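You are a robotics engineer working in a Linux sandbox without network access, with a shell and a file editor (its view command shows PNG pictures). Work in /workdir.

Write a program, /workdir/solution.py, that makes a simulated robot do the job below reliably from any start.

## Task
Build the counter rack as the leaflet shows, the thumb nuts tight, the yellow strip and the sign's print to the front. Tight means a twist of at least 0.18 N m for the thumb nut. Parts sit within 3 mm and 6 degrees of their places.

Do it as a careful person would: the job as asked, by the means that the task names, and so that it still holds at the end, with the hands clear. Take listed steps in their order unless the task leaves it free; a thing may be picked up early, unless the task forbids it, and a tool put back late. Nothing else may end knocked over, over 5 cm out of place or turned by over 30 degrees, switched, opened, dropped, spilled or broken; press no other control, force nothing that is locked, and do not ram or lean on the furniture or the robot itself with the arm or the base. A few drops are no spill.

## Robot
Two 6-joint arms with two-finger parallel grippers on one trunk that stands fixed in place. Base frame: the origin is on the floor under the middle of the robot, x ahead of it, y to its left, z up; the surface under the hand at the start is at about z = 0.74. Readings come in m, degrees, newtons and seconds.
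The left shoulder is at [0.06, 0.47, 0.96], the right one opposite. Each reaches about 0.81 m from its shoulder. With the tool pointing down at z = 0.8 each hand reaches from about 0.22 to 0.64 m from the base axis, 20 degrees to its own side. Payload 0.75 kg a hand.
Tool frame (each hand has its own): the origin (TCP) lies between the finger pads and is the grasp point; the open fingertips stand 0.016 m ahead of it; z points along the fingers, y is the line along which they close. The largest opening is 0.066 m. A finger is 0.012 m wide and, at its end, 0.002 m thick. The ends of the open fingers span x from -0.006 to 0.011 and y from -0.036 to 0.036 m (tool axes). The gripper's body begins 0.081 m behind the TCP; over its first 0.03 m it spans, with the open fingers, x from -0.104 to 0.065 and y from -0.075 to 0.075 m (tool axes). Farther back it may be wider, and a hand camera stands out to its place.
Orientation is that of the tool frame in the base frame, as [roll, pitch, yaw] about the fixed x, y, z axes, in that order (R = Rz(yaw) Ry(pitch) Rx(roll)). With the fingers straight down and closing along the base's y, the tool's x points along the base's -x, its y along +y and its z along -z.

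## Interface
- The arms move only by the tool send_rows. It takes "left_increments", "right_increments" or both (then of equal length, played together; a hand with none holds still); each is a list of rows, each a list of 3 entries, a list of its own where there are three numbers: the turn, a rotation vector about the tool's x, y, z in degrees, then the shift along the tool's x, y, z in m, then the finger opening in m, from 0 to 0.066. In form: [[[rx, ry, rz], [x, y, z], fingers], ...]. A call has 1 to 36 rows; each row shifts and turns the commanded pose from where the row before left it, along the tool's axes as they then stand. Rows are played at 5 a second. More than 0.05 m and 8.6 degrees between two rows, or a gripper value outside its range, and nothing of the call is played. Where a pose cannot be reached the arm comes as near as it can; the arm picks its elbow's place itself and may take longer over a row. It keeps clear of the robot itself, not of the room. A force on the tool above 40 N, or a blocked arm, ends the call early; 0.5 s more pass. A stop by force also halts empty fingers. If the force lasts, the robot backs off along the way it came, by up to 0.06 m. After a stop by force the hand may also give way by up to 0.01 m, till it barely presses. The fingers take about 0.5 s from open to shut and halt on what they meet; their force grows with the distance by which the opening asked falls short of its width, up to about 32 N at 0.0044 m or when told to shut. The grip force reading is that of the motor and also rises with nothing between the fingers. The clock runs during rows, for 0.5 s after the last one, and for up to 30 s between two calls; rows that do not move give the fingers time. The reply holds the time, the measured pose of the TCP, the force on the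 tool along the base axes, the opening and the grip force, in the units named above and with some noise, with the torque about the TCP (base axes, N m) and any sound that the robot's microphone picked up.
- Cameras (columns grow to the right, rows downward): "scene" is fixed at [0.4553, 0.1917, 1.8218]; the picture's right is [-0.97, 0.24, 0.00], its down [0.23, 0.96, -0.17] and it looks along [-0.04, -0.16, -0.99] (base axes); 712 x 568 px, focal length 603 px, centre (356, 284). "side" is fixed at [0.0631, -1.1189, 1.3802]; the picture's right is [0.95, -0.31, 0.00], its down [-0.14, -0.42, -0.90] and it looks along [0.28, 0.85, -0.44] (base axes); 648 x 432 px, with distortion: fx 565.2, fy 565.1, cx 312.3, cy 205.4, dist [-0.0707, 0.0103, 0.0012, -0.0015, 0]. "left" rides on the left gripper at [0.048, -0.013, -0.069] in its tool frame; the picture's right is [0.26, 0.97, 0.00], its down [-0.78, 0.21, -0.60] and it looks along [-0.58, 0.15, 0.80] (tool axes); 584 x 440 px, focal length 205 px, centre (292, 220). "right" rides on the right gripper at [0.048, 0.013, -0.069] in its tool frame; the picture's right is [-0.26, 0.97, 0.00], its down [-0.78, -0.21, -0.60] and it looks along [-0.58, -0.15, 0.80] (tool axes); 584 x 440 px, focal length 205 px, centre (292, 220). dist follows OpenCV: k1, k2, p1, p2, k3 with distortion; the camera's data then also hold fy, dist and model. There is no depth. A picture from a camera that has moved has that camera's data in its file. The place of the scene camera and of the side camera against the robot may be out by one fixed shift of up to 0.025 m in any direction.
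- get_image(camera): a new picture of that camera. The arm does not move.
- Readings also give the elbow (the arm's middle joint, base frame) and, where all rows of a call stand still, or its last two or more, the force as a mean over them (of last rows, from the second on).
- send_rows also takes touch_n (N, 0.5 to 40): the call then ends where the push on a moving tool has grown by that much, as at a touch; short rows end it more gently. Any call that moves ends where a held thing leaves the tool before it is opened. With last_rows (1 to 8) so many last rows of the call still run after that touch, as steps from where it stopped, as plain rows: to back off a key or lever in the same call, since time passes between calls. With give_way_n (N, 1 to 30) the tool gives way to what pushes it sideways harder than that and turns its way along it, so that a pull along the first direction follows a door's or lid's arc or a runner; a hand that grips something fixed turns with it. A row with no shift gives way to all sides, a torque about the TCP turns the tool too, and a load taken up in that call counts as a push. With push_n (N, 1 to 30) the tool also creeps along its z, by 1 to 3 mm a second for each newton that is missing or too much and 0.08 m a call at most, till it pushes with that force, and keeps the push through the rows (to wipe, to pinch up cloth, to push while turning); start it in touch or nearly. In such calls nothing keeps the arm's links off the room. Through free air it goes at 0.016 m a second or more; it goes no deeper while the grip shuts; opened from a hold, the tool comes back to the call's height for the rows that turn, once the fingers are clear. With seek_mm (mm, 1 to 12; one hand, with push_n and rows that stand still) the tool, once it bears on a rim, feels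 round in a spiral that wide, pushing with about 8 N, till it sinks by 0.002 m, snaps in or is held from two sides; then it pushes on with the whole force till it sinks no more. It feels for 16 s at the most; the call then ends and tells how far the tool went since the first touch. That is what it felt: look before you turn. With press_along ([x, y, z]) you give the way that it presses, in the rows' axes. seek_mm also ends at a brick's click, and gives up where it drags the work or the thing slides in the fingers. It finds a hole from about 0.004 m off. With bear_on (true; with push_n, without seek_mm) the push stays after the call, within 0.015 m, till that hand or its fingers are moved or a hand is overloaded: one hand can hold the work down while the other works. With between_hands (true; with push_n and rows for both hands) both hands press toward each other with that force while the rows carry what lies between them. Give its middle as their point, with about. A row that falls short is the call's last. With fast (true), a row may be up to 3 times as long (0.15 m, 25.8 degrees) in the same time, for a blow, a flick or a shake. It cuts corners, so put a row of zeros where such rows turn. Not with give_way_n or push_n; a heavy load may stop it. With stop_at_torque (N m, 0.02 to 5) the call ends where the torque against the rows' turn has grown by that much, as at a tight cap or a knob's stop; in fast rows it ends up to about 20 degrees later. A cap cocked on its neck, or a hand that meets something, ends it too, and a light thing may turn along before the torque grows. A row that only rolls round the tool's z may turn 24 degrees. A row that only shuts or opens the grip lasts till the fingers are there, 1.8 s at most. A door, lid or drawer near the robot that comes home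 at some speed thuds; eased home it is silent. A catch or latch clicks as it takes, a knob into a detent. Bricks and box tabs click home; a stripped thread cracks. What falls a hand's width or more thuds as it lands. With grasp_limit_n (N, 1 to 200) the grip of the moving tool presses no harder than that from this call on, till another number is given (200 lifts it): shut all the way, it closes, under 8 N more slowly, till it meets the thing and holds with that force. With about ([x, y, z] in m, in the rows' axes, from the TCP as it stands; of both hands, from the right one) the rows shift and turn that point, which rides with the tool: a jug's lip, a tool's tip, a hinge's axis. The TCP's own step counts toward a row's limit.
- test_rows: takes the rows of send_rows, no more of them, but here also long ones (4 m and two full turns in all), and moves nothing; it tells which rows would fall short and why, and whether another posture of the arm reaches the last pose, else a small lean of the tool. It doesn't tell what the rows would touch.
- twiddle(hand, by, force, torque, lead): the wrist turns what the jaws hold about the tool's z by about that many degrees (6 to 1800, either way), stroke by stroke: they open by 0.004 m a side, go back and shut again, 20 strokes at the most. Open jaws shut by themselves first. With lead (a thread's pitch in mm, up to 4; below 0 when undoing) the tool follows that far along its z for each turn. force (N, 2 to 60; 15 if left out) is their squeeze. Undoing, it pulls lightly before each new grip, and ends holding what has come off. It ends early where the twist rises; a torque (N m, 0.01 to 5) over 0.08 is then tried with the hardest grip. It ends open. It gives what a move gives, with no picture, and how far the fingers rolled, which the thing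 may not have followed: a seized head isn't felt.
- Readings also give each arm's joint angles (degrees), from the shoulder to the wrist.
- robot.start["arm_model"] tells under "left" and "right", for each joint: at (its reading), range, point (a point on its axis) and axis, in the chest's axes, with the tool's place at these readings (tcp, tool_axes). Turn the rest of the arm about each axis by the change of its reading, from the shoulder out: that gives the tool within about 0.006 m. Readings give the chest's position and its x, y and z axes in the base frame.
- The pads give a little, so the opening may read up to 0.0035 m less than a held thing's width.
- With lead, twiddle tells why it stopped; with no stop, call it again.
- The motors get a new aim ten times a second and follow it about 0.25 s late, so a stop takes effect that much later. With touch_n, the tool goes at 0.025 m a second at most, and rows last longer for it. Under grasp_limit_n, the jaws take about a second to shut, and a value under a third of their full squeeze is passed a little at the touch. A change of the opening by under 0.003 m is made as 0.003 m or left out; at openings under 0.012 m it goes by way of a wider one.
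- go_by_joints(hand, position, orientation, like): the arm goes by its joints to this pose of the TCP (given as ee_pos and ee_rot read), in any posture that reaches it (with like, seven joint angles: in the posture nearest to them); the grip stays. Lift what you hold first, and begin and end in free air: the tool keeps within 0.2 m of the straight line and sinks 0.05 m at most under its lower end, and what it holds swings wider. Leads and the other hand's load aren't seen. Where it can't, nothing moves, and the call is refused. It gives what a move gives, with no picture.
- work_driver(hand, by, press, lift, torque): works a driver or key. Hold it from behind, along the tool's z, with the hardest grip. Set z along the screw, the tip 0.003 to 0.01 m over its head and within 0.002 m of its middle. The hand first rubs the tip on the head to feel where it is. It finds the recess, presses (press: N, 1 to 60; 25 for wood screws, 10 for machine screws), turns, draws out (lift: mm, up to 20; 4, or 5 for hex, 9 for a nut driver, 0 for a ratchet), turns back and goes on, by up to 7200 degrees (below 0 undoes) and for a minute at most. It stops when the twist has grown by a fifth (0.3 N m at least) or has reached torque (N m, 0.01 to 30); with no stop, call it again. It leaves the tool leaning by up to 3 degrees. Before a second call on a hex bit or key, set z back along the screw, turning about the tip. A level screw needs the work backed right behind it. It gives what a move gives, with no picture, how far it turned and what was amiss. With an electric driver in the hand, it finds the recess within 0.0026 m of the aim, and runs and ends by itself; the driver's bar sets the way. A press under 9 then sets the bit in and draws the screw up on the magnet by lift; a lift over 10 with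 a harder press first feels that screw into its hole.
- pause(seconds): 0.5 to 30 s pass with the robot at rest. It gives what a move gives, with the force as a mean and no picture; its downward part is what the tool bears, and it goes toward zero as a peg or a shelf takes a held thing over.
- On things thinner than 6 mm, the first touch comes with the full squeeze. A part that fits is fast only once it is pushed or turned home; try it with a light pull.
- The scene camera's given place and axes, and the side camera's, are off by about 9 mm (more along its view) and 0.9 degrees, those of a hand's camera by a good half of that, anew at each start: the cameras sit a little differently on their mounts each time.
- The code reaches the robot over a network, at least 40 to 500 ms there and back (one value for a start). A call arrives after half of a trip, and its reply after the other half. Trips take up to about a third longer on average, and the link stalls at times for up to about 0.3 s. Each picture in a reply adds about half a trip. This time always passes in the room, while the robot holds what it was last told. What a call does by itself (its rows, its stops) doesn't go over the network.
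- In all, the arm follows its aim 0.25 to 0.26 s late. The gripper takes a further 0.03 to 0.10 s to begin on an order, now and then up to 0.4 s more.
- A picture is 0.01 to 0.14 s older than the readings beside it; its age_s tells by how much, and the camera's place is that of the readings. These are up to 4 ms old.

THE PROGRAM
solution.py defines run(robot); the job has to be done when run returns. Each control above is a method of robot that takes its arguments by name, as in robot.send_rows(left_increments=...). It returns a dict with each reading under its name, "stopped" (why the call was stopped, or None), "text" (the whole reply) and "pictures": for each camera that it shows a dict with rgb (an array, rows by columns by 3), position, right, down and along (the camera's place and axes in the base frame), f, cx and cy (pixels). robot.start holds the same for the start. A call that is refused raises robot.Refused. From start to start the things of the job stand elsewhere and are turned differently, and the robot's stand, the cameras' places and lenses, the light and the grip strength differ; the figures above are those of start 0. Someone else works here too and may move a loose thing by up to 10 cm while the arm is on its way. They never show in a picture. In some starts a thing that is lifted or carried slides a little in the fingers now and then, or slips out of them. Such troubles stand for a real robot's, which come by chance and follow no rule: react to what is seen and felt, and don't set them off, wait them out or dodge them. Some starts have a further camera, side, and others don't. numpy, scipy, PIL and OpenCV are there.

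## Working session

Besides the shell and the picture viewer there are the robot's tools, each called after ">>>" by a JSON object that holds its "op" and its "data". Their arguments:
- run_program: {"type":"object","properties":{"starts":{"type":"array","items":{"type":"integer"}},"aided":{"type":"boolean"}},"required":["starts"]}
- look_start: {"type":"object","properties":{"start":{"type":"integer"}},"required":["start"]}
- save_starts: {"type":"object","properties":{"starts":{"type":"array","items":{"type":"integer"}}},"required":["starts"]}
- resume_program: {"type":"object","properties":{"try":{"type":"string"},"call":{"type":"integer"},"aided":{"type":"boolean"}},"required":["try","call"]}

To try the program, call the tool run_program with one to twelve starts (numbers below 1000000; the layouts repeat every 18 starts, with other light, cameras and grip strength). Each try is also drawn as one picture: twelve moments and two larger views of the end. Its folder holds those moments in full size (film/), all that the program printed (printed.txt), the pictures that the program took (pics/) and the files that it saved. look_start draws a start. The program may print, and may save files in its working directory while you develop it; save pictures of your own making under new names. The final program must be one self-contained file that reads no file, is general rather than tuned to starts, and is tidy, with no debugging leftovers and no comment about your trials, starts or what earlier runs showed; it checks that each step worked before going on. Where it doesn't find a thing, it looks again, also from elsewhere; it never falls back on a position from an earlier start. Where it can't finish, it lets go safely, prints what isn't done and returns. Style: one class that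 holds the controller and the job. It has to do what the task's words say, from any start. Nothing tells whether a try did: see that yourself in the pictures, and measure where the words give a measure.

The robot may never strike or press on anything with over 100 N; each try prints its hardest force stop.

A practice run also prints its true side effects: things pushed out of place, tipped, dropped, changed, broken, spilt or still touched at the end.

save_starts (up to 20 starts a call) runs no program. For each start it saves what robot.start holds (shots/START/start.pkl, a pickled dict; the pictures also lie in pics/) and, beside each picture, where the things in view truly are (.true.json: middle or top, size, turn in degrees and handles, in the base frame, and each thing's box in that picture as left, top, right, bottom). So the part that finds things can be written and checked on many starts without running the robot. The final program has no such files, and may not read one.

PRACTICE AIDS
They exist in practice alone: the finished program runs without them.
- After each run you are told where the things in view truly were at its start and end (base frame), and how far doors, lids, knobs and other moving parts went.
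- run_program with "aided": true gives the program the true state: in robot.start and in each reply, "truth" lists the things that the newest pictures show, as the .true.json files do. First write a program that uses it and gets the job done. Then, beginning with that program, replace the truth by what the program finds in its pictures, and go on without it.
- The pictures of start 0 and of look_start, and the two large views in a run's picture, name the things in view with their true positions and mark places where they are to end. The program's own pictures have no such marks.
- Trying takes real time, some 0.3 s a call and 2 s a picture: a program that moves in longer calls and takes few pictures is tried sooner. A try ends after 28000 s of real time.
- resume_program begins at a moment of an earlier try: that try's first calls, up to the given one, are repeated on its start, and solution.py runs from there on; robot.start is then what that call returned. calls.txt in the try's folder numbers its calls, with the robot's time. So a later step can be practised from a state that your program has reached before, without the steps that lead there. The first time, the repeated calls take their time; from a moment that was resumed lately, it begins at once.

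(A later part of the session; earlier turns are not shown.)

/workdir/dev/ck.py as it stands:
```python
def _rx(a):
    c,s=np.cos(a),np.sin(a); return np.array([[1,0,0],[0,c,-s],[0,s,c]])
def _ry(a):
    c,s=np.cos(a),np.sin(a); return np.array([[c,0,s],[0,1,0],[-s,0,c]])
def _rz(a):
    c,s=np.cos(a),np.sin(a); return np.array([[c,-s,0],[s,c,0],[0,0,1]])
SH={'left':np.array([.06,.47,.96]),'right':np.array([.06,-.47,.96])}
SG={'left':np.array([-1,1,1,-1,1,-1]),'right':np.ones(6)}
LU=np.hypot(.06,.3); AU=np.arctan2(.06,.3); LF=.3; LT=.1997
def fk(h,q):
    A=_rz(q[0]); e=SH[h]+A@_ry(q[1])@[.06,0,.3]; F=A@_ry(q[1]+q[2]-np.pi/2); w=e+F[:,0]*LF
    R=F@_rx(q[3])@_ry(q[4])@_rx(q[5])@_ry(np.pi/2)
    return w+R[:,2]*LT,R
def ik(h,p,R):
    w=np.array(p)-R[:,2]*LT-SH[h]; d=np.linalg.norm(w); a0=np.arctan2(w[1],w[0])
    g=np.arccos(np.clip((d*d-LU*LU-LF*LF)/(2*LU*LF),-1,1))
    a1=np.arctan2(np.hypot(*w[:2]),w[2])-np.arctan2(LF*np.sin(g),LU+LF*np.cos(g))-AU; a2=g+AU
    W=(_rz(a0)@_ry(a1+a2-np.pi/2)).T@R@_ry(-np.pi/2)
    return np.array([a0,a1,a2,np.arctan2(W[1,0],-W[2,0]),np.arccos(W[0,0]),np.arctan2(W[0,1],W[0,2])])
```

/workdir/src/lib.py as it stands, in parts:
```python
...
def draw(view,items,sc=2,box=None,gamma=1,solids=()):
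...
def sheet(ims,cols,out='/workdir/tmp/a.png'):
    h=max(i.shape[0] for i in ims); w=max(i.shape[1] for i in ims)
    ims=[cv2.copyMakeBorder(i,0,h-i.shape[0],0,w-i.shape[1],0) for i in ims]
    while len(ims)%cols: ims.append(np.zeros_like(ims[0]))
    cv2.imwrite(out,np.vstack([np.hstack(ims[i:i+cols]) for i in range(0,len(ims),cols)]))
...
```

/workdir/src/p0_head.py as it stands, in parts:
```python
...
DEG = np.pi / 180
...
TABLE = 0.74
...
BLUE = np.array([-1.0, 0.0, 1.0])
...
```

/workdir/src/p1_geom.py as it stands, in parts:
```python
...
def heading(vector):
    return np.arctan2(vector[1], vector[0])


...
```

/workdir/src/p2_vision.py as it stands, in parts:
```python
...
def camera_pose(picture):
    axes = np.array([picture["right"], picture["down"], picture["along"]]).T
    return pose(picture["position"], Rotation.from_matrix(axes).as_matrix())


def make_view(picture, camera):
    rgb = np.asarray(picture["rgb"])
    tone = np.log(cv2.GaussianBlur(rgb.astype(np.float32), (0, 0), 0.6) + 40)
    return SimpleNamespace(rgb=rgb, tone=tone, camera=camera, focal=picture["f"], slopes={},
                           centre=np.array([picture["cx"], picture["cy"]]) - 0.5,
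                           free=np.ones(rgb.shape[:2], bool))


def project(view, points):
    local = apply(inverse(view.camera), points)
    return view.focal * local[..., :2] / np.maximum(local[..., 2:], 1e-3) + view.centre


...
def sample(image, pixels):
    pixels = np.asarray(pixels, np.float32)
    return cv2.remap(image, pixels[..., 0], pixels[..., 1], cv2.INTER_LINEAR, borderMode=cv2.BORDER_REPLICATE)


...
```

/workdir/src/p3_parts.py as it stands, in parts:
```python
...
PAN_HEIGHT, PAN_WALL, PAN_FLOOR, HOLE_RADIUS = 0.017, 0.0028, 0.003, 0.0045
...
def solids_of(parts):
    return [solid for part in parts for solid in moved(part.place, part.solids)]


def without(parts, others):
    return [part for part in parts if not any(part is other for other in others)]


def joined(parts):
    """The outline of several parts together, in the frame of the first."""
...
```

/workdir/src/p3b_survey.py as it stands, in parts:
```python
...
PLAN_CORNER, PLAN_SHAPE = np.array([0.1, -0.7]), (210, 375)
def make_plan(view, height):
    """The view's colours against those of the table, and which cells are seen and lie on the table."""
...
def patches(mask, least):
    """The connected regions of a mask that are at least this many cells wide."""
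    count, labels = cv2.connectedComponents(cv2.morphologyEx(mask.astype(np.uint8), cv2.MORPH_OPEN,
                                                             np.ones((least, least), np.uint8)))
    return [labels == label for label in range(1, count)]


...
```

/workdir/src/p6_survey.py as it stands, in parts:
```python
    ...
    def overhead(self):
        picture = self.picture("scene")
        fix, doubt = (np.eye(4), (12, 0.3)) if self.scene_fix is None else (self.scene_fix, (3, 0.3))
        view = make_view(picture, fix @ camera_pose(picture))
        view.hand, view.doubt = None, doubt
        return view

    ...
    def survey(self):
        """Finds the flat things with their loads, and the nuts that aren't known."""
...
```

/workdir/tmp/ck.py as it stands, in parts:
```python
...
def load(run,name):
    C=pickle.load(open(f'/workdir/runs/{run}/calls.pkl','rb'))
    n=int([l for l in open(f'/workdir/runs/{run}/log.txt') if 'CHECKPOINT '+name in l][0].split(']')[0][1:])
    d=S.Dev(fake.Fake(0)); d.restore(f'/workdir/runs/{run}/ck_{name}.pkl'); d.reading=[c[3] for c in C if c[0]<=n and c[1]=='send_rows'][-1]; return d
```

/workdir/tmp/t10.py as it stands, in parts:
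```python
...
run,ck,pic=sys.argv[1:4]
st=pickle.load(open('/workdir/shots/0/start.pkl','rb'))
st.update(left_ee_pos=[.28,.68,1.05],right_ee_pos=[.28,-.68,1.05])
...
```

View /workdir/tmp/o.png

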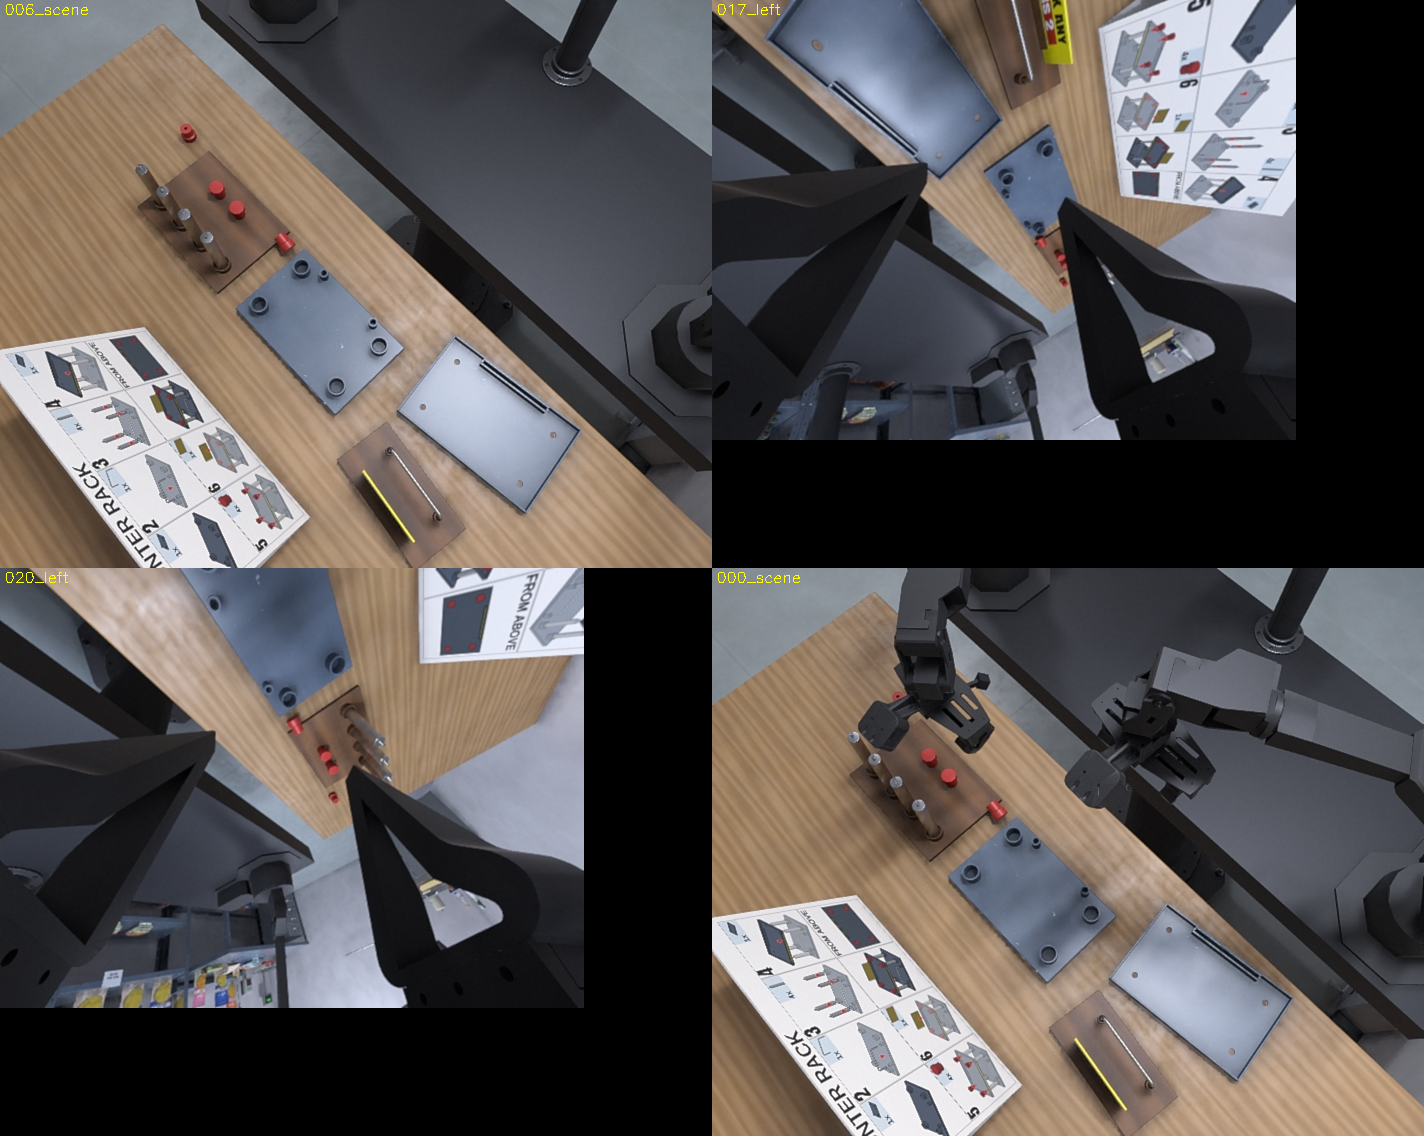

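```bash
cd /workdir/tmp; cat t41.py; cat ck.py; sed -n 60,90p ../src/lib.py; cat ../src/p2_vision.py
```

```text
import sys,glob
exec(open('/workdir/src/lib.py').read())
exec(''.join(open(f).read() for f in sorted(glob.glob('/workdir/src/p[5-8]*_*.py'))))
import re
def episodes(run):
    out=[]; L=open(f'/workdir/runs/{run}/log.txt').read().split('\n'); held=None; cur=None
    V=load_views(run)
    for i,v in enumerate(V):
        h=[h for h in HANDS if v.hold[h]]
        k=(h[0],v.hold[h[0]][0]) if h else None
        if k!=held and k and k[1]!='nut': cur=dict(run=run,hand=k[0],kind=k[1],views=[],before=V[i-1]); out.append(cur)
        if k and k[1]!='nut': cur['views'].append(v)
        held=k
    return out
NUTS=1;OWN=(1,.5,1);WAT=.4
class Off(RackBuilder):
    def __init__(s): s.reserved=[]; s.watched=None
    leaflet=SimpleNamespace(place=np.eye(4))
    def tool(s,hand): return s.v.tools[hand]
    def look(s,hand,doubt=(1.5,.3)):
        v=s.q.pop(0); assert v.hand==hand; w=SimpleNamespace(**v.__dict__); w.doubt=doubt; s.v=v; s.seen.append(w); return w
def truth(v,kind,near=None):
    T=[t for t in v.truth or [] if NAMES.get(t['name'])==kind]
    if near is not None: T=sorted(T,key=lambda t:norm(np.array(t['centre'][:2])-near[:2]))
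    return T[0] if T else None
def replay(ep,watch=True,limit=6):
    s=Off(); hand,kind,V=ep['hand'],ep['kind'],ep['views']; s.seen=[]; s.q=list(V); res=[]
    s.parts=[make_part(k,p.copy()) for k,p in V[0].parts]; s.base,s.pan=s.parts[:2]
    H=V[0].hold[hand][1]; part=min(s.of_kind(kind),key=lambda p:norm(p.place[:3,3]-(V[0].tool@H)[:3,3]))
    for p in s.parts:
        if p is not part and p.kind in('guard','post','pan','nut') and norm(apply(inverse(s.base.place),p.place[:3,3])[:2]/[.12,.08])<1.4 and p.place[2,3]>.752: p.carrier=s.base; p.fitted=True
    if 0:
        t=Off(); v=t.v=ep['before']; t.parts=[make_part(k,p.copy()) for k,p in v.parts]; t.arms={h:SimpleNamespace(held=None,hold=None) for h in HANDS}
        B,t.guard,t.sign=[t.of_kind(k)[0] for k in('sign board','guard','sign')]; t.pan=t.parts[1]; t.sign.carrier=B
        if kind=='guard': t.guard.carrier=B
        p=t.of_kind(kind)[0]; t.pinpoint(p,v); g=(0,0,GUARD_BAR if kind=='guard' else .066); H2=H@inverse(part.place)@p.place; H=shift(y=apply(H,g)[1]-apply(H2,g)[1])@H2
    if 0:
        g=min((g for c,g in STYLES[kind].grips),key=lambda g:norm(to_twist(H@g)*[1,1,1,.1,.1,.1])); pinch=g@pose(PINCH)
        H=pose(PINCH)@from_twist(to_twist(pose(-PINCH)@H@pinch)*[1,0,1,kind=='guard',1,0])@inverse(pinch)
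    s.arms={h:SimpleNamespace(held=None,hold=None) for h in HANDS}; arm=s.arms[hand]; arm.held,arm.hold,arm.grasp,arm.looseness=part,H,H,1
    s.check_hold(hand,s.look(hand)); first=tw(inverse(H)@arm.hold)
    rack=[s.base]+s.of_kind('post') if kind=='pan' else [s.pan]+s.of_kind('nut')*NUTS if kind=='sign' else [s.base]
    while s.q and len(res)<limit:
        if s.q[0].hand!=hand:
            s.watcher=s.q[0].hand; s.watched=s.find(rack,s.look(s.watcher,(5,1.2)),4,1.5); s.rack_doubt=4; continue
        if len(s.q)<2 or s.q[1].hand==hand or s.watched is None: break
        if not watch: w=s.watched; s.watched=None
        try: s.measure(hand,rack)
        except RuntimeError as e: res.append((s.v.n,str(e))); break
        if not watch: s.watched=w; s.v=s.q.pop(0)
        v=s.v; B=truth(v,rack[0].kind); T=truth(v,kind,part.place[:3,3])
        if not(B and T): continue
        yaw=np.clip(heading(rack[0].place[:3,0]),(B['yaw']-.5)*DEG,(B['yaw']+.5)*DEG); M=shift(*B['centre'][:2],B['foot_top_z'][0])@turn(2,yaw)
        rel=inverse(rack[0].place)@part.place; c=apply(rel,(part.points.min(0)+part.points.max(0))/2)
        res.append((v.n,((c-apply(inverse(M),T['centre']))*1e3).round(1),tw(rel)[3:].round(1),T['tilt'],round(wrap((T['yaw']-B['yaw'])*DEG)/DEG),round(T['foot_top_z'][0]-B['foot_top_z'][0],3),tw(inverse(H)@arm.grasp).any()))
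    return first,res,s
if __name__=='__main__':
    kinds=sys.argv[1].split(','); watch=int(sys.argv[2]); verbose=int(sys.argv[3]); E=[]
    for code in sys.argv[4:]: exec(code)
    for run in sorted(os.path.basename(f) for f in glob.glob('/workdir/runs/033_start*')):
        for ep in episodes(run):
            if ep['kind'] in kinds:
                first,res,s=replay(ep,watch,4)
                if verbose: print(run,ep['kind'],'first',first)
                for r in res:
                    if verbose: print('   ',*r)
                    if len(r)>2: E.append(np.r_[r[1],norm(r[2][:2])-r[3]])
    E=np.array(E); print(kinds,len(E),'mean',E.mean(0).round(2),'rms',np.sqrt((E**2).mean(0)).round(2),'max',abs(E).max(0).round(1))
import sys,pickle; sys.path[:0]=['/workdir','/workdir/src']
import numpy as np, solution as S, fake
from solution import *
def load(run,name):
    C=pickle.load(open(f'/workdir/runs/{run}/calls.pkl','rb'))
    n=int([l for l in open(f'/workdir/runs/{run}/log.txt') if 'CHECKPOINT '+name in l][0].split(']')[0][1:])
    d=S.Dev(fake.Fake(0)); d.restore(f'/workdir/runs/{run}/ck_{name}.pkl'); d.reading=[c[3] for c in C if c[0]<=n and c[1]=='send_rows'][-1]; return d
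    V=pickle.load(open(f'/workdir/runs/{run}/views.pkl','rb'))
    G=[n for n,name,kw,r in pickle.load(open(f'/workdir/runs/{run}/calls.pkl','rb')) if name=='get_image']
    files=sorted((f for f in glob.glob(f'/workdir/runs/{run}/pics/*.png') if '/000_' not in f),key=lambda f:int(f.split('/')[-1].split('_')[0]))
    files=dict(zip(G,files[len(files)-len(G):])); out=[]
    for d in V:
        f=files[d['n']]
        assert d['hand'] in f,(d['hand'],f)
        rgb=cv2.imread(f)[...,::-1]
        v=make_view(dict(rgb=rgb,f=d['focal'],cx=d['centre'][0]+.5,cy=d['centre'][1]+.5),d['camera'])
        v.__dict__.update({k:d[k] for k in d if k not in('camera','focal','centre')}); v.file=f
        if mask: mask_fingers(v,v.tool,v.opening)
        out.append(v)
    return out
NAMES={'rack base':'base','top pan':'pan','rack post':'post','thumb nut':'nut','wire guard':'guard','price sign':'sign'}
def layout(n):
    T={}
    for f in glob.glob(f'/workdir/shots/{n}/pics/*.true.json'):
        for t in json.load(open(f))['things']: T[(t['name'],tuple(t['centre']))]=t
    P=[]
    for t in T.values():
        k=NAMES.get(t['name'])
        if k: P.append(make_part(k,shift(t['centre'][0],t['centre'][1],t['centre'][2]-t['size'][2]/2 if k in('post','nut','guard','sign') else TABLE)@turn(2,t.get('yaw',0)*DEG)))
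    of=lambda k:[p for p in P if p.kind==k]
    Q=sorted(of('post'),key=lambda p:-p.place[1,3]); c=np.mean([p.place[:3,3] for p in Q],0)
    P.append(make_part('post board',shift(c[0],c[1],TABLE)@turn(2,heading(Q[-1].place[:3,3]-Q[0].place[:3,3]))@shift(y=-.045)))
    P.append(make_part('sign board',of('guard')[0].place@shift(0,.025,-.01)))
    x0=round((c[0]-.045-.038)/.05)*.05+.038; edge=x0-.208
    P.append(make_part('leaflet',shift(edge+.42,c[1]+.285,TABLE)@turn(2,-np.pi/2)))
    return P,edge

# An outline is an array of edge samples: point, direction along the edge, direction across it,
# and the contrast that rises in that direction (ANY where its sign isn't known).

def line(start, end, inward, contrast, spacing=4 * MM):
    start, end = np.array(start, float), np.array(end, float)
    count = max(3, int(norm(end - start) / spacing))
    points = start + (np.arange(count)[:, None] + 0.5) / count * (end - start)
    return np.hstack([points, np.tile(np.r_[unit(end - start), inward, contrast], (count, 1))])


def ring(centre, radius, contrast, count=24):
    angles = (np.arange(count) + 0.5) * 2 * np.pi / count
    out = np.c_[np.cos(angles), np.sin(angles), np.zeros(count)]
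    return np.hstack([centre + radius * out, np.cross(UP, out), -out, np.tile(contrast, (count, 1))])


def rectangle(centre, half_x, half_y, contrast, spacing=5 * MM):
    corners = centre + np.array([[-1, -1, 0], [1, -1, 0], [1, 1, 0], [-1, 1, 0]]) * [half_x, half_y, 0]
    return np.vstack([line(a, b, np.cross(UP, unit(b - a)), contrast, spacing)
                      for a, b in zip(corners, np.roll(corners, -1, 0))])


def rod(start, end, radius, eye, contrast, spacing=4 * MM):
    """The two sides of a round bar as seen from the eye."""
    start, end = np.array(start, float), np.array(end, float)
    axis = unit(end - start)
    towards = eye - start - (eye - start) @ axis * axis
    near = min(radius / norm(towards), 0.99)
    sides = []
    for sign in (1, -1):
        out = near * unit(towards) + sign * np.sqrt(1 - near ** 2) * np.cross(axis, unit(towards))
        sides.append(line(start + radius * out, end + radius * out, -out, contrast, spacing))
    return np.vstack(sides)


def facing(samples, eye):
    """Which samples lie on a side that is turned to the eye."""
    return ((eye - samples[:, :3]) * samples[:, 6:9]).sum(1) < 0


def placed(matrix, samples):
    rotation = matrix[:3, :3].T
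    return np.hstack([apply(matrix, samples[:, :3]), samples[:, 3:6] @ rotation,
                      samples[:, 6:9] @ rotation, samples[:, 9:]])


def box(centre, half):
    return SimpleNamespace(frame=pose(centre), half=np.array(half, float), round=False)


def drum(x, y, low, high, radius):
    return SimpleNamespace(frame=shift(x, y, (low + high) / 2),
                           half=np.array([radius, radius, (high - low) / 2]), round=True)


def moved(matrix, solids):
    return [SimpleNamespace(frame=matrix @ s.frame, half=s.half, round=s.round) for s in solids]


def hidden(points, eye, solids, margin=-0.4 * MM):
    """Which points lie behind one of the solids."""
    result = np.zeros(len(points), bool)
    for solid in solids:
        local, half = inverse(solid.frame), solid.half + margin
        start = apply(local, eye)
        ray = apply(local, points) - start + 1e-12
        first, last = (-half - start) / ray, (half - start) / ray
        enter, leave = np.minimum(first, last).max(1), np.maximum(first, last).min(1)
        if solid.round:
            square = (ray[:, :2] ** 2).sum(1)
            middle = -(ray[:, :2] @ start[:2]) / square
            chord = middle ** 2 - (start[:2] @ start[:2] - half[0] ** 2) / square
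            root = np.sqrt(np.maximum(chord, 0))
            enter, leave = np.maximum(enter, middle - root), np.minimum(leave, middle + root)
        result |= np.maximum(enter, 0) < np.minimum(leave, 1)
    return result


def camera_pose(picture):
    axes = np.array([picture["right"], picture["down"], picture["along"]]).T
    return pose(picture["position"], Rotation.from_matrix(axes).as_matrix())


def make_view(picture, camera):
    rgb = np.asarray(picture["rgb"])
    tone = np.log(cv2.GaussianBlur(rgb.astype(np.float32), (0, 0), 0.6) + 40)
    return SimpleNamespace(rgb=rgb, tone=tone, camera=camera, focal=picture["f"], slopes={},
                           centre=np.array([picture["cx"], picture["cy"]]) - 0.5,
                           free=np.ones(rgb.shape[:2], bool))


def project(view, points):
    local = apply(inverse(view.camera), points)
    return view.focal * local[..., :2] / np.maximum(local[..., 2:], 1e-3) + view.centre


def rays(view, pixels):
    pixels = np.asarray(pixels, float)
    local = np.concatenate([(pixels - view.centre) / view.focal, np.ones(pixels.shape[:-1] + (1,))], -1)
    return unit(local @ view.camera[:3, :3].T)


def on_plane(view, pixels, height):
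    ray, eye = rays(view, pixels), view.camera[:3, 3]
    return eye + ray * ((height - eye[2]) / np.minimum(ray[..., 2:], -1e-3))


def sample(image, pixels):
    pixels = np.asarray(pixels, np.float32)
    return cv2.remap(image, pixels[..., 0], pixels[..., 1], cv2.INTER_LINEAR, borderMode=cv2.BORDER_REPLICATE)


def in_sight(view, pixels):
    height, width = view.free.shape
    u, v = np.clip(np.round(pixels), -1, 9999).astype(int).T
    inside = (u > 2) & (u < width - 3) & (v > 2) & (v < height - 3)
    return inside & view.free[np.clip(v, 0, height - 1), np.clip(u, 0, width - 1)]


def edges_in(view, outline, place, solids=()):
    """The outline's unhidden samples, with their pixels and their normals in the picture."""
    eye = view.camera[:3, 3]
    samples = placed(place, outline(apply(inverse(place), eye)))
    samples = samples[~hidden(samples[:, :3], eye, solids, MM)]
    points = samples[:, :3]
    pixels = project(view, points)
    along = unit(project(view, points + 1e-4 * samples[:, 3:6]) - pixels)
    normals = along[:, ::-1] * [1, -1]
    inward = project(view, points + 1e-4 * samples[:, 6:9]) - pixels
    normals *= np.where((inward * normals).sum(1) < 0, -1, 1)[:, None]
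    return samples, pixels, normals


def response(change, contrast):
    return np.where(contrast.any(-1), (change * contrast).sum(-1), norm(change) / np.sqrt(3))


def find_edges(view, pixels, normals, contrasts, width):
    """Looks along each normal for the best edge of the right kind; gives offsets and strengths."""
    steps = np.arange(-np.ceil(width) - 1, np.ceil(width) + 1.01, 0.5)
    across = pixels[:, None] + steps[:, None] * normals[:, None]
    along = normals[:, None, ::-1] * [1, -1]
    profile = sum(sample(view.tone, across + k * along) for k in (-1, 0, 1)) / 3
    strength = response(profile[:, 2:] - profile[:, :-2], contrasts[:, None])
    before, peak, after = strength[:, :-2], strength[:, 1:-1], strength[:, 2:]
    score = peak * ((peak >= before) & (peak > after)) * np.exp(-0.75 * (steps[2:-2] / width) ** 2)
    best = np.arange(len(pixels)), score.argmax(1)
    curve = np.minimum(before[best] - 2 * peak[best] + after[best], -1e-9)
    offsets = steps[2:-2][best[1]] + np.clip(0.25 * (before[best] - after[best]) / curve, -0.5, 0.5)
    return offsets, np.where(score[best] > 0, peak[best], 0)


def adjoint(place, frame):
    """Converts twists of a frame into twists of a pose that moves with it."""
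    relative = inverse(place) @ frame
    rotation, offset = relative[:3, :3], relative[:3, 3]
    return np.block([[rotation, np.cross(offset, rotation.T).T], [np.zeros((3, 3)), rotation]])


def spread(place, frame, shifts, turns):
    """Uncertainty of a pose (mm and degrees, in the axes of a frame) as twists in the pose's own frame."""
    return adjoint(place, frame) * np.r_[np.broadcast_to(shifts, 3) * MM, np.broadcast_to(turns, 3) * DEG]


def combined(*bases):
    """Independent uncertainties as one, in six columns."""
    axes, sizes, _ = np.linalg.svd(np.hstack(bases), full_matrices=False)
    return axes * sizes


def slope(view, scale):
    if scale not in view.slopes:
        smooth = cv2.GaussianBlur(view.tone, (0, 0), scale)
        change = np.stack([cv2.Sobel(smooth, -1, 1, 0), cv2.Sobel(smooth, -1, 0, 1)], 2) * (0.3 * scale)
        change[~view.free] = change[[0, -1]] = change[:, [0, -1]] = 0
        view.slopes[scale] = change
    return view.slopes[scale]


def target(view, outline, place, basis, solids=()):
    """An outline to be looked for in a view; the basis turns the unknowns of a fit into a twist of its pose."""
    return SimpleNamespace(view=view, outline=outline, place=place, basis=basis, solids=solids)


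def seek(targets, scales=(4, 3, 2, 1.5, 1), tries=1000):
    """Coarse alignment of outlines: a random search that narrows in on the strongest edges."""
    rng = np.random.default_rng(0)
    size = targets[0].basis.shape[1]
    best, middle, cover = np.zeros(size), np.zeros(size), np.eye(size)
    for scale in scales:
        draws = rng.multivariate_normal(middle, cover, tries)
        draws[0] = best
        score = -0.25 * (draws ** 2).sum(1)
        for item in targets:
            view, twists = item.view, draws @ item.basis.T
            rotations = Rotation.from_rotvec(twists[:, 3:]).as_matrix().transpose(0, 2, 1)
            guess = item.place @ from_twist(twists[0])
            samples, pixels, normals = edges_in(view, item.outline, guess, item.solids)
            near = np.flatnonzero((np.abs(pixels - view.centre) < view.centre + 20).all(1))
            near = near[::1 + len(near) // 300]
            points = apply(inverse(guess), samples[near, :3]) @ rotations + twists[:, None, :3]
            cells = np.clip(project(view, apply(item.place, points)) + 0.5, 0, np.array(view.free.shape[::-1]) - 1)
            change = slope(view, scale)[cells[..., 1].astype(int), cells[..., 0].astype(int)]
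            across = np.einsum("knac,na->knc", change, normals[near])
            score += np.tanh(response(across, samples[near, 9:]) / 0.2).sum(1)
        elite = draws[np.argsort(-score)[:tries // 40]]
        best, middle, cover = elite[0], elite.mean(0), 1.5 * np.cov(elite.T) + 1e-3 * np.eye(size)
    return best


def match_edges(item, state, width):
    """Matches an outline with the edges near it.

    Gives its pose, what the edges tell about a twist of that pose (an information matrix and a pull),
    how many samples are visible and how many of them have found their edge.
    """
    view, place = item.view, item.place @ from_twist(item.basis @ state)
    match = SimpleNamespace(place=place, information=np.zeros((6, 6)), pull=np.zeros(6), visible=0, count=0)
    samples, pixels, normals = edges_in(view, item.outline, place, item.solids)
    seen = in_sight(view, pixels)
    if seen.any():
        samples, pixels, normals = samples[seen], pixels[seen], normals[seen]
        offsets, strength = find_edges(view, pixels, normals, samples[:, 9:], width)
        local = apply(inverse(place), samples[:, :3])
        rates = np.array([((project(view, apply(place @ from_twist(step), local)) - pixels) * normals).sum(1)
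                          for step in np.eye(6) * 1e-6]).T / 1e-6
        grain = np.hypot(0.32, 0.25 * MM * view.focal / norm(samples[:, :3] - view.camera[:3, 3]))
        noise = np.maximum(grain, width / 4)
        length = np.minimum(norm(project(view, samples[:, :3] + 2 * MM * samples[:, 3:6]) - pixels) / 1.5, 1)
        weight = length * np.clip(strength / 0.06, 0, 1) ** 2 / (noise * (1 + (offsets / noise) ** 2)) ** 2
        swell = rates.T @ weight / (weight.sum() + 1 / EDGE_BIAS ** 2)
        match.information = rates.T @ (rates * weight[:, None]) - np.outer(swell, rates.T @ weight)
        match.pull = rates.T @ (weight * offsets) - swell * (weight @ offsets)
        match.visible, match.count = len(samples), int(((np.abs(offsets) < 2.2 * grain) & (strength > 0.025)).sum())
    return match


def fit(targets, start, widths=(4, 3, 2, 2, 1.5, 1.5)):
    """Fine alignment of outlines with the edges in their views.

    The pose, the information and the doubt that remains are those of the first outline.
    """
    state = start.copy()
    for width in widths:
        matches = [match_edges(item, state, width) for item in targets]
        sureness, pull = np.eye(len(state)), -state
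        for item, match in zip(targets, matches):
            sureness += item.basis.T @ match.information @ item.basis
            pull += item.basis.T @ match.pull
        state += np.linalg.solve(sureness, pull)
    first, (sizes, axes) = targets[0], np.linalg.eigh(sureness)
    count, visible = sum(match.count for match in matches), max(sum(match.visible for match in matches), 1)
    return SimpleNamespace(place=first.place @ from_twist(first.basis @ state), information=matches[0].information,
                           doubt=first.basis @ axes * 2 / np.sqrt(np.maximum(sizes, 1) + 3), state=state,
                           strain=norm(state), count=count, share=count / visible, merit=count ** 2 / visible)


def locate(*targets):
    """The better of a fit from the expected poses and one from a coarse search round them."""
    starts = np.zeros(targets[0].basis.shape[1]), seek(targets)
    return max((fit(targets, start) for start in starts), key=lambda found: found.count - found.strain ** 2)
```

```bash
cd /workdir/tmp; sed -n 1,135p ../src/p3_parts.py; cat > t70.py <<'E'
import sys,glob
exec(open('/workdir/src/lib.py').read())
exec(''.join(open(f).read() for f in sorted(glob.glob('/workdir/src/p[5-8]*_*.py'))))
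def load_pic(f):
    d=json.load(open(f.replace('.png','.json'))); d['rgb']=cv2.imread(f)[...,::-1]; return d
class Off(RackBuilder):
    def __init__(s,pic):
        st=pickle.load(open('/workdir/shots/0/start.pkl','rb'))
        super().__init__(SimpleNamespace(start=st)); s.pic=pic
    def picture(s,c): return s.pic
    def others(s,hand,ignore): return solids_of([p for p in without(s.parts,ignore) if p.place[2,3]>.3])
    def overviews(s): yield s.overhead()
    def find(s,parts,*a,**k):
        f=super().find(parts,*a,**k)
        if s.verbose: print(parts[0].kind,f.count,round(f.share,2),f.place[:3,3],round(heading(f.place[:3,0])/DEG))
        s.fits.append((parts,f)); return f
    verbose=1; fits=[]
if __name__=='__main__':
    s=Off(load_pic(sys.argv[1]))
    try: s.survey()
    except RuntimeError as e: print(e)
    v=s.overhead()
    best=max((x for x in s.fits if x[0][0].kind=='pan'),key=lambda x:x[1].merit)
    sheet([draw(v,[(joined(best[0]),best[1].place)],sc=2)],1)
E
python3 t70.py ../runs/036_start72/pics/006_scene.png
```

```text
def finger_outline(opening):
    lines = []
    for side in (1, -1):
        scale, gap = np.array([1, side, 1]) * MM, np.array([0, side * opening / 2, 0])
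        for start, end, inward in (((8.76, 3.74, 13), (18.39, 24.74, -35), (-1, 0, 0)),
                                   ((-2.59, 0.4, 12), (-23.26, 6.13, -45), (0, side, 0))):
            lines.append(line(gap + scale * start, gap + scale * end, inward, -BRIGHT, 2.5 * MM))
    return np.vstack(lines)


def mask_fingers(view, tool, opening):
    """Marks the part of a hand camera's picture that its own fingers cover."""
    covered = np.zeros(view.free.shape, np.uint8)
    for side in (1, -1):
        corners = np.array([(-23.3, 6.1, -45), (-1.5, 0, 16), (8.2, 0, 16), (8.2, 2.4, 16), (18.4, 24.7, -35),
                            (26, 4, -45), (26, 40, -45)]) * [1, side, 1] * MM + [0, side * opening / 2, 0]
        low, tip, inner, outer, high, near, far = project(view, apply(tool, corners))
        down, out = 1500 * unit(low - tip), 1500 * unit(high - outer)
        for polygon in ([low + down, tip, inner, outer, high + out, high + out + down],
                        [near, near + 1500 * unit(far - near), near + down]):
            cv2.fillPoly(covered, [np.round(polygon).astype(np.int32)], 1)
    view.free = cv2.dilate(covered, np.ones((7, 7), np.uint8)) == 0


def grid(*axes):
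    return np.stack(np.meshgrid(*axes, indexing="ij"), -1).reshape(-1, len(axes))


def surface_points(solids, spacing=0.016):
    points = []
    for solid in solids:
        local = grid(*(np.linspace(-h, h, int(2 * h / spacing) + 2) for h in solid.half))
        local = local[(np.abs(local) > solid.half - 1e-9).sum(1) > solid.round]
        if solid.round:
            local[:, :2] = unit(local[:, :2]) * solid.half[0]
        points.append(apply(solid.frame, local))
    return np.vstack(points)


def distances(points, solids, most=0.04):
    """Each point's distance from the nearest solid, negative inside it, up to a limit."""
    least = np.full(len(points), float(most))
    for solid in solids:
        extent = np.abs(solid.frame[:3, :3]) @ solid.half + most
        near = np.flatnonzero(points[:, 2] < solid.frame[2, 3] + extent[2])
        near = near[(np.abs(points[near] - solid.frame[:3, 3]) < extent).all(1)]
        if len(near):
            local = apply(inverse(solid.frame), points[near])
            if solid.round:
                beyond = np.c_[norm(local[:, :2]), np.abs(local[:, 2])] - solid.half[1:]
            else:
                beyond = np.abs(local) - solid.half
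            least[near] = np.minimum(least[near], norm(np.maximum(beyond, 0)) + np.minimum(beyond.max(1), 0))
    return least


HAND_SOLIDS = [box((-0.02, 0, -0.11), (0.085, 0.075, 0.03)), box((0, 0, -0.18), (0.035, 0.035, 0.05)),
               box((0.05, 0, -0.072), (0.015, 0.03, 0.01)), box((0.004, 0, -0.055), (0.032, 0.06, 0.026)),
               box((0.003, 0, -0.008), (0.016, 0.03, 0.024))]
TABLE_SOLIDS = [box((0.6, 0, TABLE - 0.052), (0.45, 1, 0.05))]
WALL_SOLIDS = [box((-0.82, 0, 0.4), (0.1, 1.5, 0.8))]
TRUNK_SOLIDS = ([box((-0.1, 0, 0.75), (0.28, 0.66, 0.1))]
                + [drum(*spot[:2], 0.8, 0.96, 0.08) for spot in SHOULDER.values()])
FOREARM_SOLIDS = [box((0.13, 0, 0), (0.16, 0.032, 0.032))]
BODY_POINTS, FOREARM_POINTS = surface_points(HAND_SOLIDS[:3], 0.02), surface_points(FOREARM_SOLIDS, 0.035)


def arm_solids(hand, tool):
    return moved(tool, HAND_SOLIDS) + moved(forearm(hand, backward(hand, tool)), FOREARM_SOLIDS)


def forearm_points(hand, tool):
    return apply(forearm(hand, backward(hand, tool)), FOREARM_POINTS)


def hand_points(opening):
    """Points on the fingers, the camera and the body of a gripper, in the tool frame."""
    share, across, outer, side = grid(np.linspace(0, 1, 13), (0, 0.5, 1), (0, 1), (1, -1)).T
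    low, high = -2 - 26 * share, 8 + 20 * share
    thick = 7 * share + outer * (2.4 + 25 * share)
    fingers = np.c_[low + across * (high - low), side * (opening / MM / 2 + thick), 16 - 72 * share]
    knuckles = grid((-30, 0, 36), np.array([-1, 1]) * (opening / MM / 2 + 35), (-50, -65))
    return np.vstack([fingers * MM, knuckles * MM, BODY_POINTS])


def gripping(point, yaw=0.0, lean=0.0, roll=0.0):
    """Tool pose that pinches a point from above: headed, rolled sideways, and leant over its camera."""
    return pose(point) @ turn(2, yaw) @ turn(0, roll) @ turn(1, lean) @ turn(0, np.pi) @ pose(-PINCH)


# The parts.
HALF_LENGTH, HALF_DEPTH = 0.125, 0.08
PLATE, SEAT = 0.014, 0.016
SOCKETS = [(x, y) for x in (-0.095, 0.095) for y in (0.048, -0.048)]
SOCKET_TOP, SOCKET_BORE, SOCKET_RADIUS = 0.038, 0.0119, 0.0147
PEGS = [(-0.06, -0.068), (0.06, -0.068)]
PEG_TOP, PEG_BORE, PEG_RADIUS = 0.037, 0.0049, 0.0077
BOARD, POST_BOARD_HALF, SIGN_BOARD_HALF = 0.01, (0.115, 0.085), (0.1, 0.05)
CUPS = [(x, 0.045) for x in (-0.084, -0.028, 0.028, 0.084)]
STAND_Y, STAND_TOP, HOLDER_Y = -0.025, 0.034, 0.028
POST_RADIUS, POST_SHOULDER, POST_TOP, STUD_RADIUS = 0.01, 0.125, 0.138, 0.003
PAN_HEIGHT, PAN_WALL, PAN_FLOOR, HOLE_RADIUS = 0.017, 0.0028, 0.003, 0.0045
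SLOT_Y, SLOT_TOP, SLOT_HALF, GROOVE_HALF, STRIP_HALF = 0.0708, 0.022, (0.064, 0.005), (0.0615, 0.0028), (0.1, 0.0062)
NUT_RADIUS, NUT_HEIGHT, NUT_HEAD, NECK_RADIUS, NECK_HEIGHT = 0.0133, 0.0305, 0.025, 0.0105, 0.0175
PITCH, STROKE, TIGHT = 0.001, 300 * DEG, 0.29
WIRE, GUARD_BAR = 0.003, 0.055
SIGN_HALF, SIGN_HEIGHT, SIGN_THICKNESS = 0.06, 0.075, 0.003

TUBES = ([(x, y, SOCKET_TOP, SOCKET_BORE, SOCKET_RADIUS) for x, y in SOCKETS]
         + [(x, y, PEG_TOP, PEG_BORE, PEG_RADIUS) for x, y in PEGS])
BASE_SOLIDS = ([box((0, 0, PLATE / 2), (HALF_LENGTH, HALF_DEPTH, PLATE / 2))]
               + [drum(x, y, PLATE, top, radius) for x, y, top, _, radius in TUBES])
PAN_SOLIDS = ([box((0, 0, PAN_FLOOR / 2), (HALF_LENGTH, HALF_DEPTH, PAN_FLOOR / 2)),
               box((0, SLOT_Y, SLOT_TOP / 2), (*SLOT_HALF, SLOT_TOP / 2))]
              + [box((side * (HALF_LENGTH - MM), 0, PAN_HEIGHT / 2), (MM, HALF_DEPTH, PAN_HEIGHT / 2))
                 for side in (1, -1)]
              + [box((0, side * (HALF_DEPTH - MM), PAN_HEIGHT / 2), (HALF_LENGTH, MM, PAN_HEIGHT / 2))
                 for side in (1, -1)])
POST_SOLIDS = [drum(0, 0, 0, POST_SHOULDER, POST_RADIUS), drum(0, 0, POST_SHOULDER, POST_TOP, STUD_RADIUS)]
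NUT_SOLIDS = [drum(0, 0, 0, NECK_HEIGHT, NECK_RADIUS), drum(0, 0, NECK_HEIGHT, NUT_HEIGHT, NUT_RADIUS)]
GUARD_SOLIDS = ([box((0, 0, GUARD_BAR), (0.06 + WIRE, WIRE, WIRE))] + [drum(x, 0, 0, GUARD_BAR, WIRE) for x, _ in PEGS])
SIGN_SOLIDS = [box((0, 0, SIGN_HEIGHT / 2), (SIGN_HALF, SIGN_THICKNESS / 2, SIGN_HEIGHT / 2))]


def unhidden(edges, eye, solids):
    edges = np.vstack(edges)
    return edges[~hidden(edges[:, :3], eye, solids)]


def silhouette(low, high, eye, height):
    """Of the lower and upper edge of an upright wall, the samples that stand out against the background."""
    return np.vstack([edge[facing(edge, eye) == (eye[2] > level) ^ upper]
                      for edge, level, upper in ((low, height[0], False), (high, height[1], True))])

base 417 0.9 [0.4434 0.0417 0.7703] -91
base 389 0.84 [0.4435 0.0419 0.7711] 89
pan 43 0.06 [ 0.464 -0.644  0.74 ] -180
pan 49 0.08 [ 0.464 -0.644  0.74 ] 0
pan 88 0.14 [ 0.48  -0.248  0.74 ] -84
pan 71 0.1 [ 0.48  -0.248  0.74 ] 96
pan 72 0.13 [ 0.252 -0.604  0.74 ] -87
pan 52 0.08 [ 0.252 -0.604  0.74 ] 93
post board 417 0.83 [ 0.4376 -0.2449  0.7666] -91
post board 131 0.26 [ 0.432 -0.248  0.74 ] 87
sign board 247 0.71 [0.5378 0.3226 0.781 ] -98
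sign board 81 0.27 [0.536 0.324 0.74 ] 84
the pan isn't found
```

```bash
cd /workdir/tmp; cat > t71.py <<'E'
exec(open('t70.py').read().split("if __name__")[0])
s=Off(load_pic(sys.argv[1])); v=s.overhead(); ims=[]
for h in (TABLE,TABLE+PAN_HEIGHT):
    p=make_plan(v,h)
    ims+=[np.dstack([p.wood*255,p.table*255,p.seen*100]).astype(np.uint8), np.repeat(np.clip(128+200*(p.tone@BLUE),0,255).astype(np.uint8)[...,None],3,2)]
sheet([cv2.resize(i,None,fx=1.5,fy=1.5) for i in ims],2)
E
python3 t71.py ../runs/036_start72/pics/006_scene.png; sed -n 125,187p ../src/p3b_survey.py; cat ../src/p0_head.py
```

```text
    white = plan.seen & (plan.tone @ BLUE > 0.15) & (plan.tone @ BRIGHT > 0) & (np.abs(plan.spots[..., 1]) < 0.45)
    white = cv2.dilate((white & (plan.spots[..., 0] > edge + 0.35)).astype(np.uint8), np.ones((3, 3), np.uint8))
    spots = plan.spots[max(patches(white, 5), key=np.sum, default=white > 0)]
    if len(spots) * CELL ** 2 < 0.004:
        raise RuntimeError("the leaflet isn't found")
    foot = spots[spots[:, 0] < np.quantile(spots[:, 0], 0.02) + 0.03]
    return shift(foot[:, 0].min(), (foot[:, 1].min() + foot[:, 1].max()) / 2, TABLE) @ turn(2, -np.pi / 2)


def reachable_spot(spot):
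    return min(norm((spot - shoulder)[:2]) for shoulder in SHOULDER.values()) < 0.75 and spot[0] > 0.15


# The base's state on the table is its x, y and heading.
FACING = -np.pi / 2
STUD_HANDS = ["left" if x < 0 else "right" for x, _ in SOCKETS]


def lying_at(state):
    return shift(state[0], state[1], TABLE) @ turn(2, state[2])


def laid_out(states, points):
    """Points of the base's plate for each of several states."""
    spots = np.array(points)[:, :2] @ [1, 1j] * np.exp(1j * states[:, 2:]) + states[:, :2] @ [[1], [1j]]
    return np.stack([spots.real, spots.imag, np.full(spots.shape, TABLE + PLATE / 2)], -1)


def crowding(states, solids):
    """A cost for each state that rises as the base comes near one of the solids."""
    corners = grid((-HALF_LENGTH, HALF_LENGTH), (-HALF_DEPTH, HALF_DEPTH))
    rim = laid_out(states, np.vstack([corners, rectangle(np.zeros(3), HALF_LENGTH, HALF_DEPTH, ANY, 0.014)[:, :2]]))
    gaps = distances(rim.reshape(-1, 3), solids, 0.025).reshape(len(states), -1).min(1)
    return ((0.025 - gaps) / 0.012) ** 2 + np.maximum(0.008 - gaps, 0) / MM


def base_route(place, others, edge):
    """States that take the base to where it faces the robot and a hand can stand upright over each stud.

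    It turns on the spot, where there is room for that. The route is empty if the base stands well already.
    """
    solids = footprints(others)
    start = np.array([*place[:2, 3], FACING + wrap(heading(place[:3, 0]) - FACING)])
    goals = np.vstack([start, grid(edge + np.arange(0.06, 0.2, 0.007), np.arange(-0.1, 0.22, 0.007),
                                   FACING + np.arange(-12, 13, 4) * DEG)])
    studs = laid_out(goals, SOCKETS)
    stretch = norm((studs - [SHOULDER[hand] for hand in STUD_HANDS])[..., :2]).max(1)
    overhang = edge + 0.036 - studs[..., 0].min(1)
    costs = ((np.maximum(stretch - 0.55, 0) / 0.016) ** 2 + (np.maximum(overhang, 0) / 0.012) ** 2
             + ((goals[:, 2] - FACING) / (20 * DEG)) ** 2 + 5 * norm(goals[:, :2] - start[:2]))
    shortlist = np.r_[0, np.flatnonzero(costs < costs.min() + 30)]
    goals, costs = goals[shortlist], costs[shortlist] + crowding(goals[shortlist], solids)
    if costs[0] < costs.min() + 1:
        return []
    goal, routes = goals[costs.argmin()], []
    for spot in goal[:2] + grid(np.arange(-0.02, 0.05, 0.01), np.arange(-0.06, 0.061, 0.008)):
        corners = np.array([start, (*spot, start[2]), (*spot, goal[2]), goal])
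        sizes = norm(np.diff(corners, axis=0) * [1, 1, 0.12])
        states = np.vstack([np.linspace(a, b, 2 + int(size / 0.012))[1:]
                            for a, b, size in zip(corners, corners[1:], sizes)])
        crowd = crowding(states, solids)
        routes.append((crowd.max() + crowd.mean() + 10 * sizes.sum() + 300 * max(0, edge + 0.07 - spot[0]), states))
    return list(min(routes, key=lambda route: route[0])[1])
"""Builds the counter rack: guard, posts, top pan, thumb nuts and sign, in the leaflet's order.

Poses are 4x4 matrices, lengths metres and angles radians. A part's own frame has x along its
length, y towards its rear and z up, with the origin in the middle of its underside.
"""
from functools import partial
from itertools import dropwhile, product, takewhile
from types import SimpleNamespace

import cv2
import numpy as np
from numpy.linalg import inv as inverse
from scipy.optimize import least_squares
from scipy.spatial.transform import Rotation

MM = 1e-3
DEG = np.pi / 180
UP = np.array([0.0, 0.0, 1.0])
TABLE = 0.74

# The arms.
HANDS = ("left", "right")
OTHER = {"left": "right", "right": "left"}
SIDE = {"left": 1, "right": -1}
SHOULDER = {hand: np.array([0.06, 0.47 * SIDE[hand], 0.96]) for hand in HANDS}
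UPPER_ARM = np.array([0.05955, 0.0, 0.3])
FOREARM = 0.3
HAND_LENGTH = 0.1997
REACH = 0.592
JOINT_LOW = np.array([-170, -100, 13, -168, 10, -168]) * DEG
JOINT_HIGH = np.array([170, 68, 165, 168, 120, 168]) * DEG
STIFFNESS = np.array([43.0, 106.0, 140.0, 10.0, 37.0, 10.0])
OPEN = 0.066
LENS = np.array([0.048, 0.0, -0.069])
PINCH = np.array([0.003, 0.0, 0.008])

# Colour contrasts, as weights on the logarithms of red, green and blue.
BRIGHT = np.array([1.0, 1.0, 1.0]) / 3
BLUE = np.array([-1.0, 0.0, 1.0])
RED = np.array([1.0, -1.0, 0.0])
YELLOW = np.array([0.0, 1.0, -1.0])
ANY = np.zeros(3)
# By how many pixels all edges of an outline may seem to lie inside or outside it.
EDGE_BIAS = 0.3
```

View /workdir/tmp/a.png

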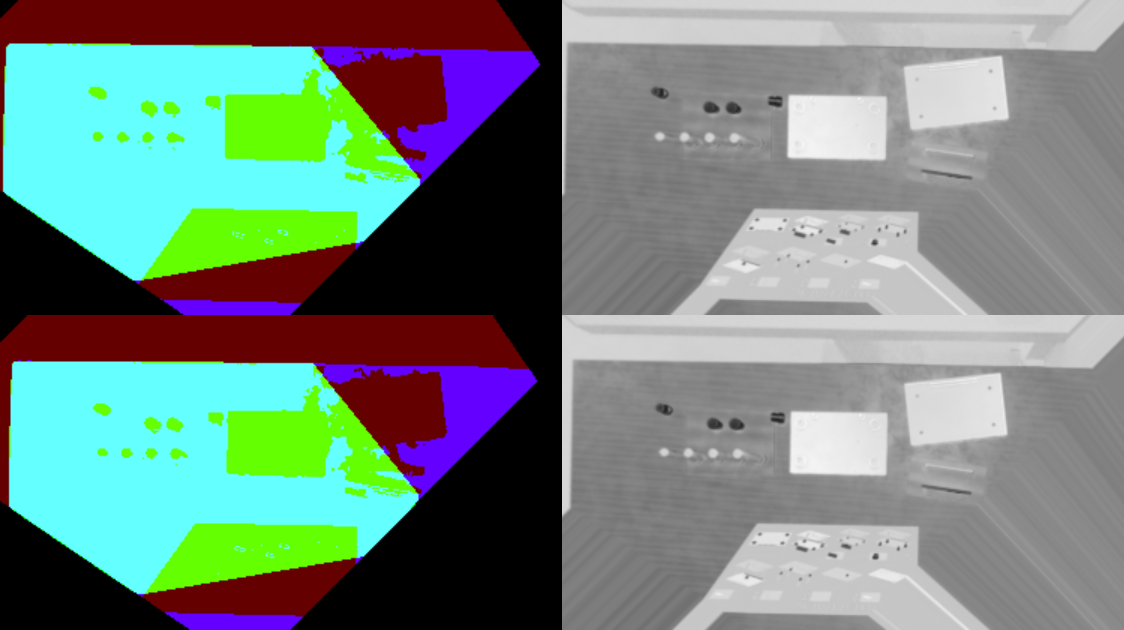

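```bash
cd /workdir/tmp; cat > t72.py <<'E'
exec(open('t70.py').read().split("if __name__")[0])
def table2(plan):
    P=patches(plan.wood,5); main=max(P,key=np.sum); rows=main.any(1)
    top=np.any([p for p in P if p.sum()>200 and p[rows].sum()>0.9*p.sum()],0)
    return cv2.fillConvexPoly(np.zeros(PLAN_SHAPE,np.uint8),cv2.convexHull(np.argwhere(top)[:,::-1].astype(np.int32)),1)>0
files=sorted(glob.glob('/workdir/shots/*/pics/000_scene.png'))
for r in sorted(glob.glob('/workdir/runs/03[3-6]_start*')):
    f=sorted(glob.glob(r+'/pics/*_scene.png')); files+=f[1:2]+f[-1:]
ims=[]
for f in files:
    pic=load_pic(f); v=make_view(pic,camera_pose(pic)); p=make_plan(v,TABLE); t=table2(p)
    d=(t&~p.table).sum()
    if d>300:
        print(f[9:],d,p.table.sum()); im=np.dstack([p.wood*255,p.table*255,t*200]).astype(np.uint8)
        px=project(v,p.spots.reshape(-1,3)).reshape(*PLAN_SHAPE,2); c=sample(np.ascontiguousarray(v.rgb[...,::-1]),px)*p.seen[...,None]
        for m,col in((t,(0,0,255)),(p.table,(0,255,0))): cv2.drawContours(c,cv2.findContours(m.astype(np.uint8),0,1)[0],-1,col,1)
        ims.append(c)
print(len(files),len(ims)); sheet(ims[:24],4)
E
python3 t72.py
```

```text
shots/1002/pics/000_scene.png 1020 51441
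shots/105/pics/000_scene.png 658 46746
shots/106/pics/000_scene.png 414 54197
shots/123/pics/000_scene.png 583 49478
shots/130/pics/000_scene.png 23613 35087
shots/137/pics/000_scene.png 873 54539
shots/145/pics/000_scene.png 687 43306
shots/7/pics/000_scene.png 2120 46827
shots/77777/pics/000_scene.png 614 48718
shots/8/pics/000_scene.png 703 40062
runs/036_start72/pics/006_scene.png 7223 34214
runs/036_start72/pics/079_scene.png 7219 34215
192 12
```

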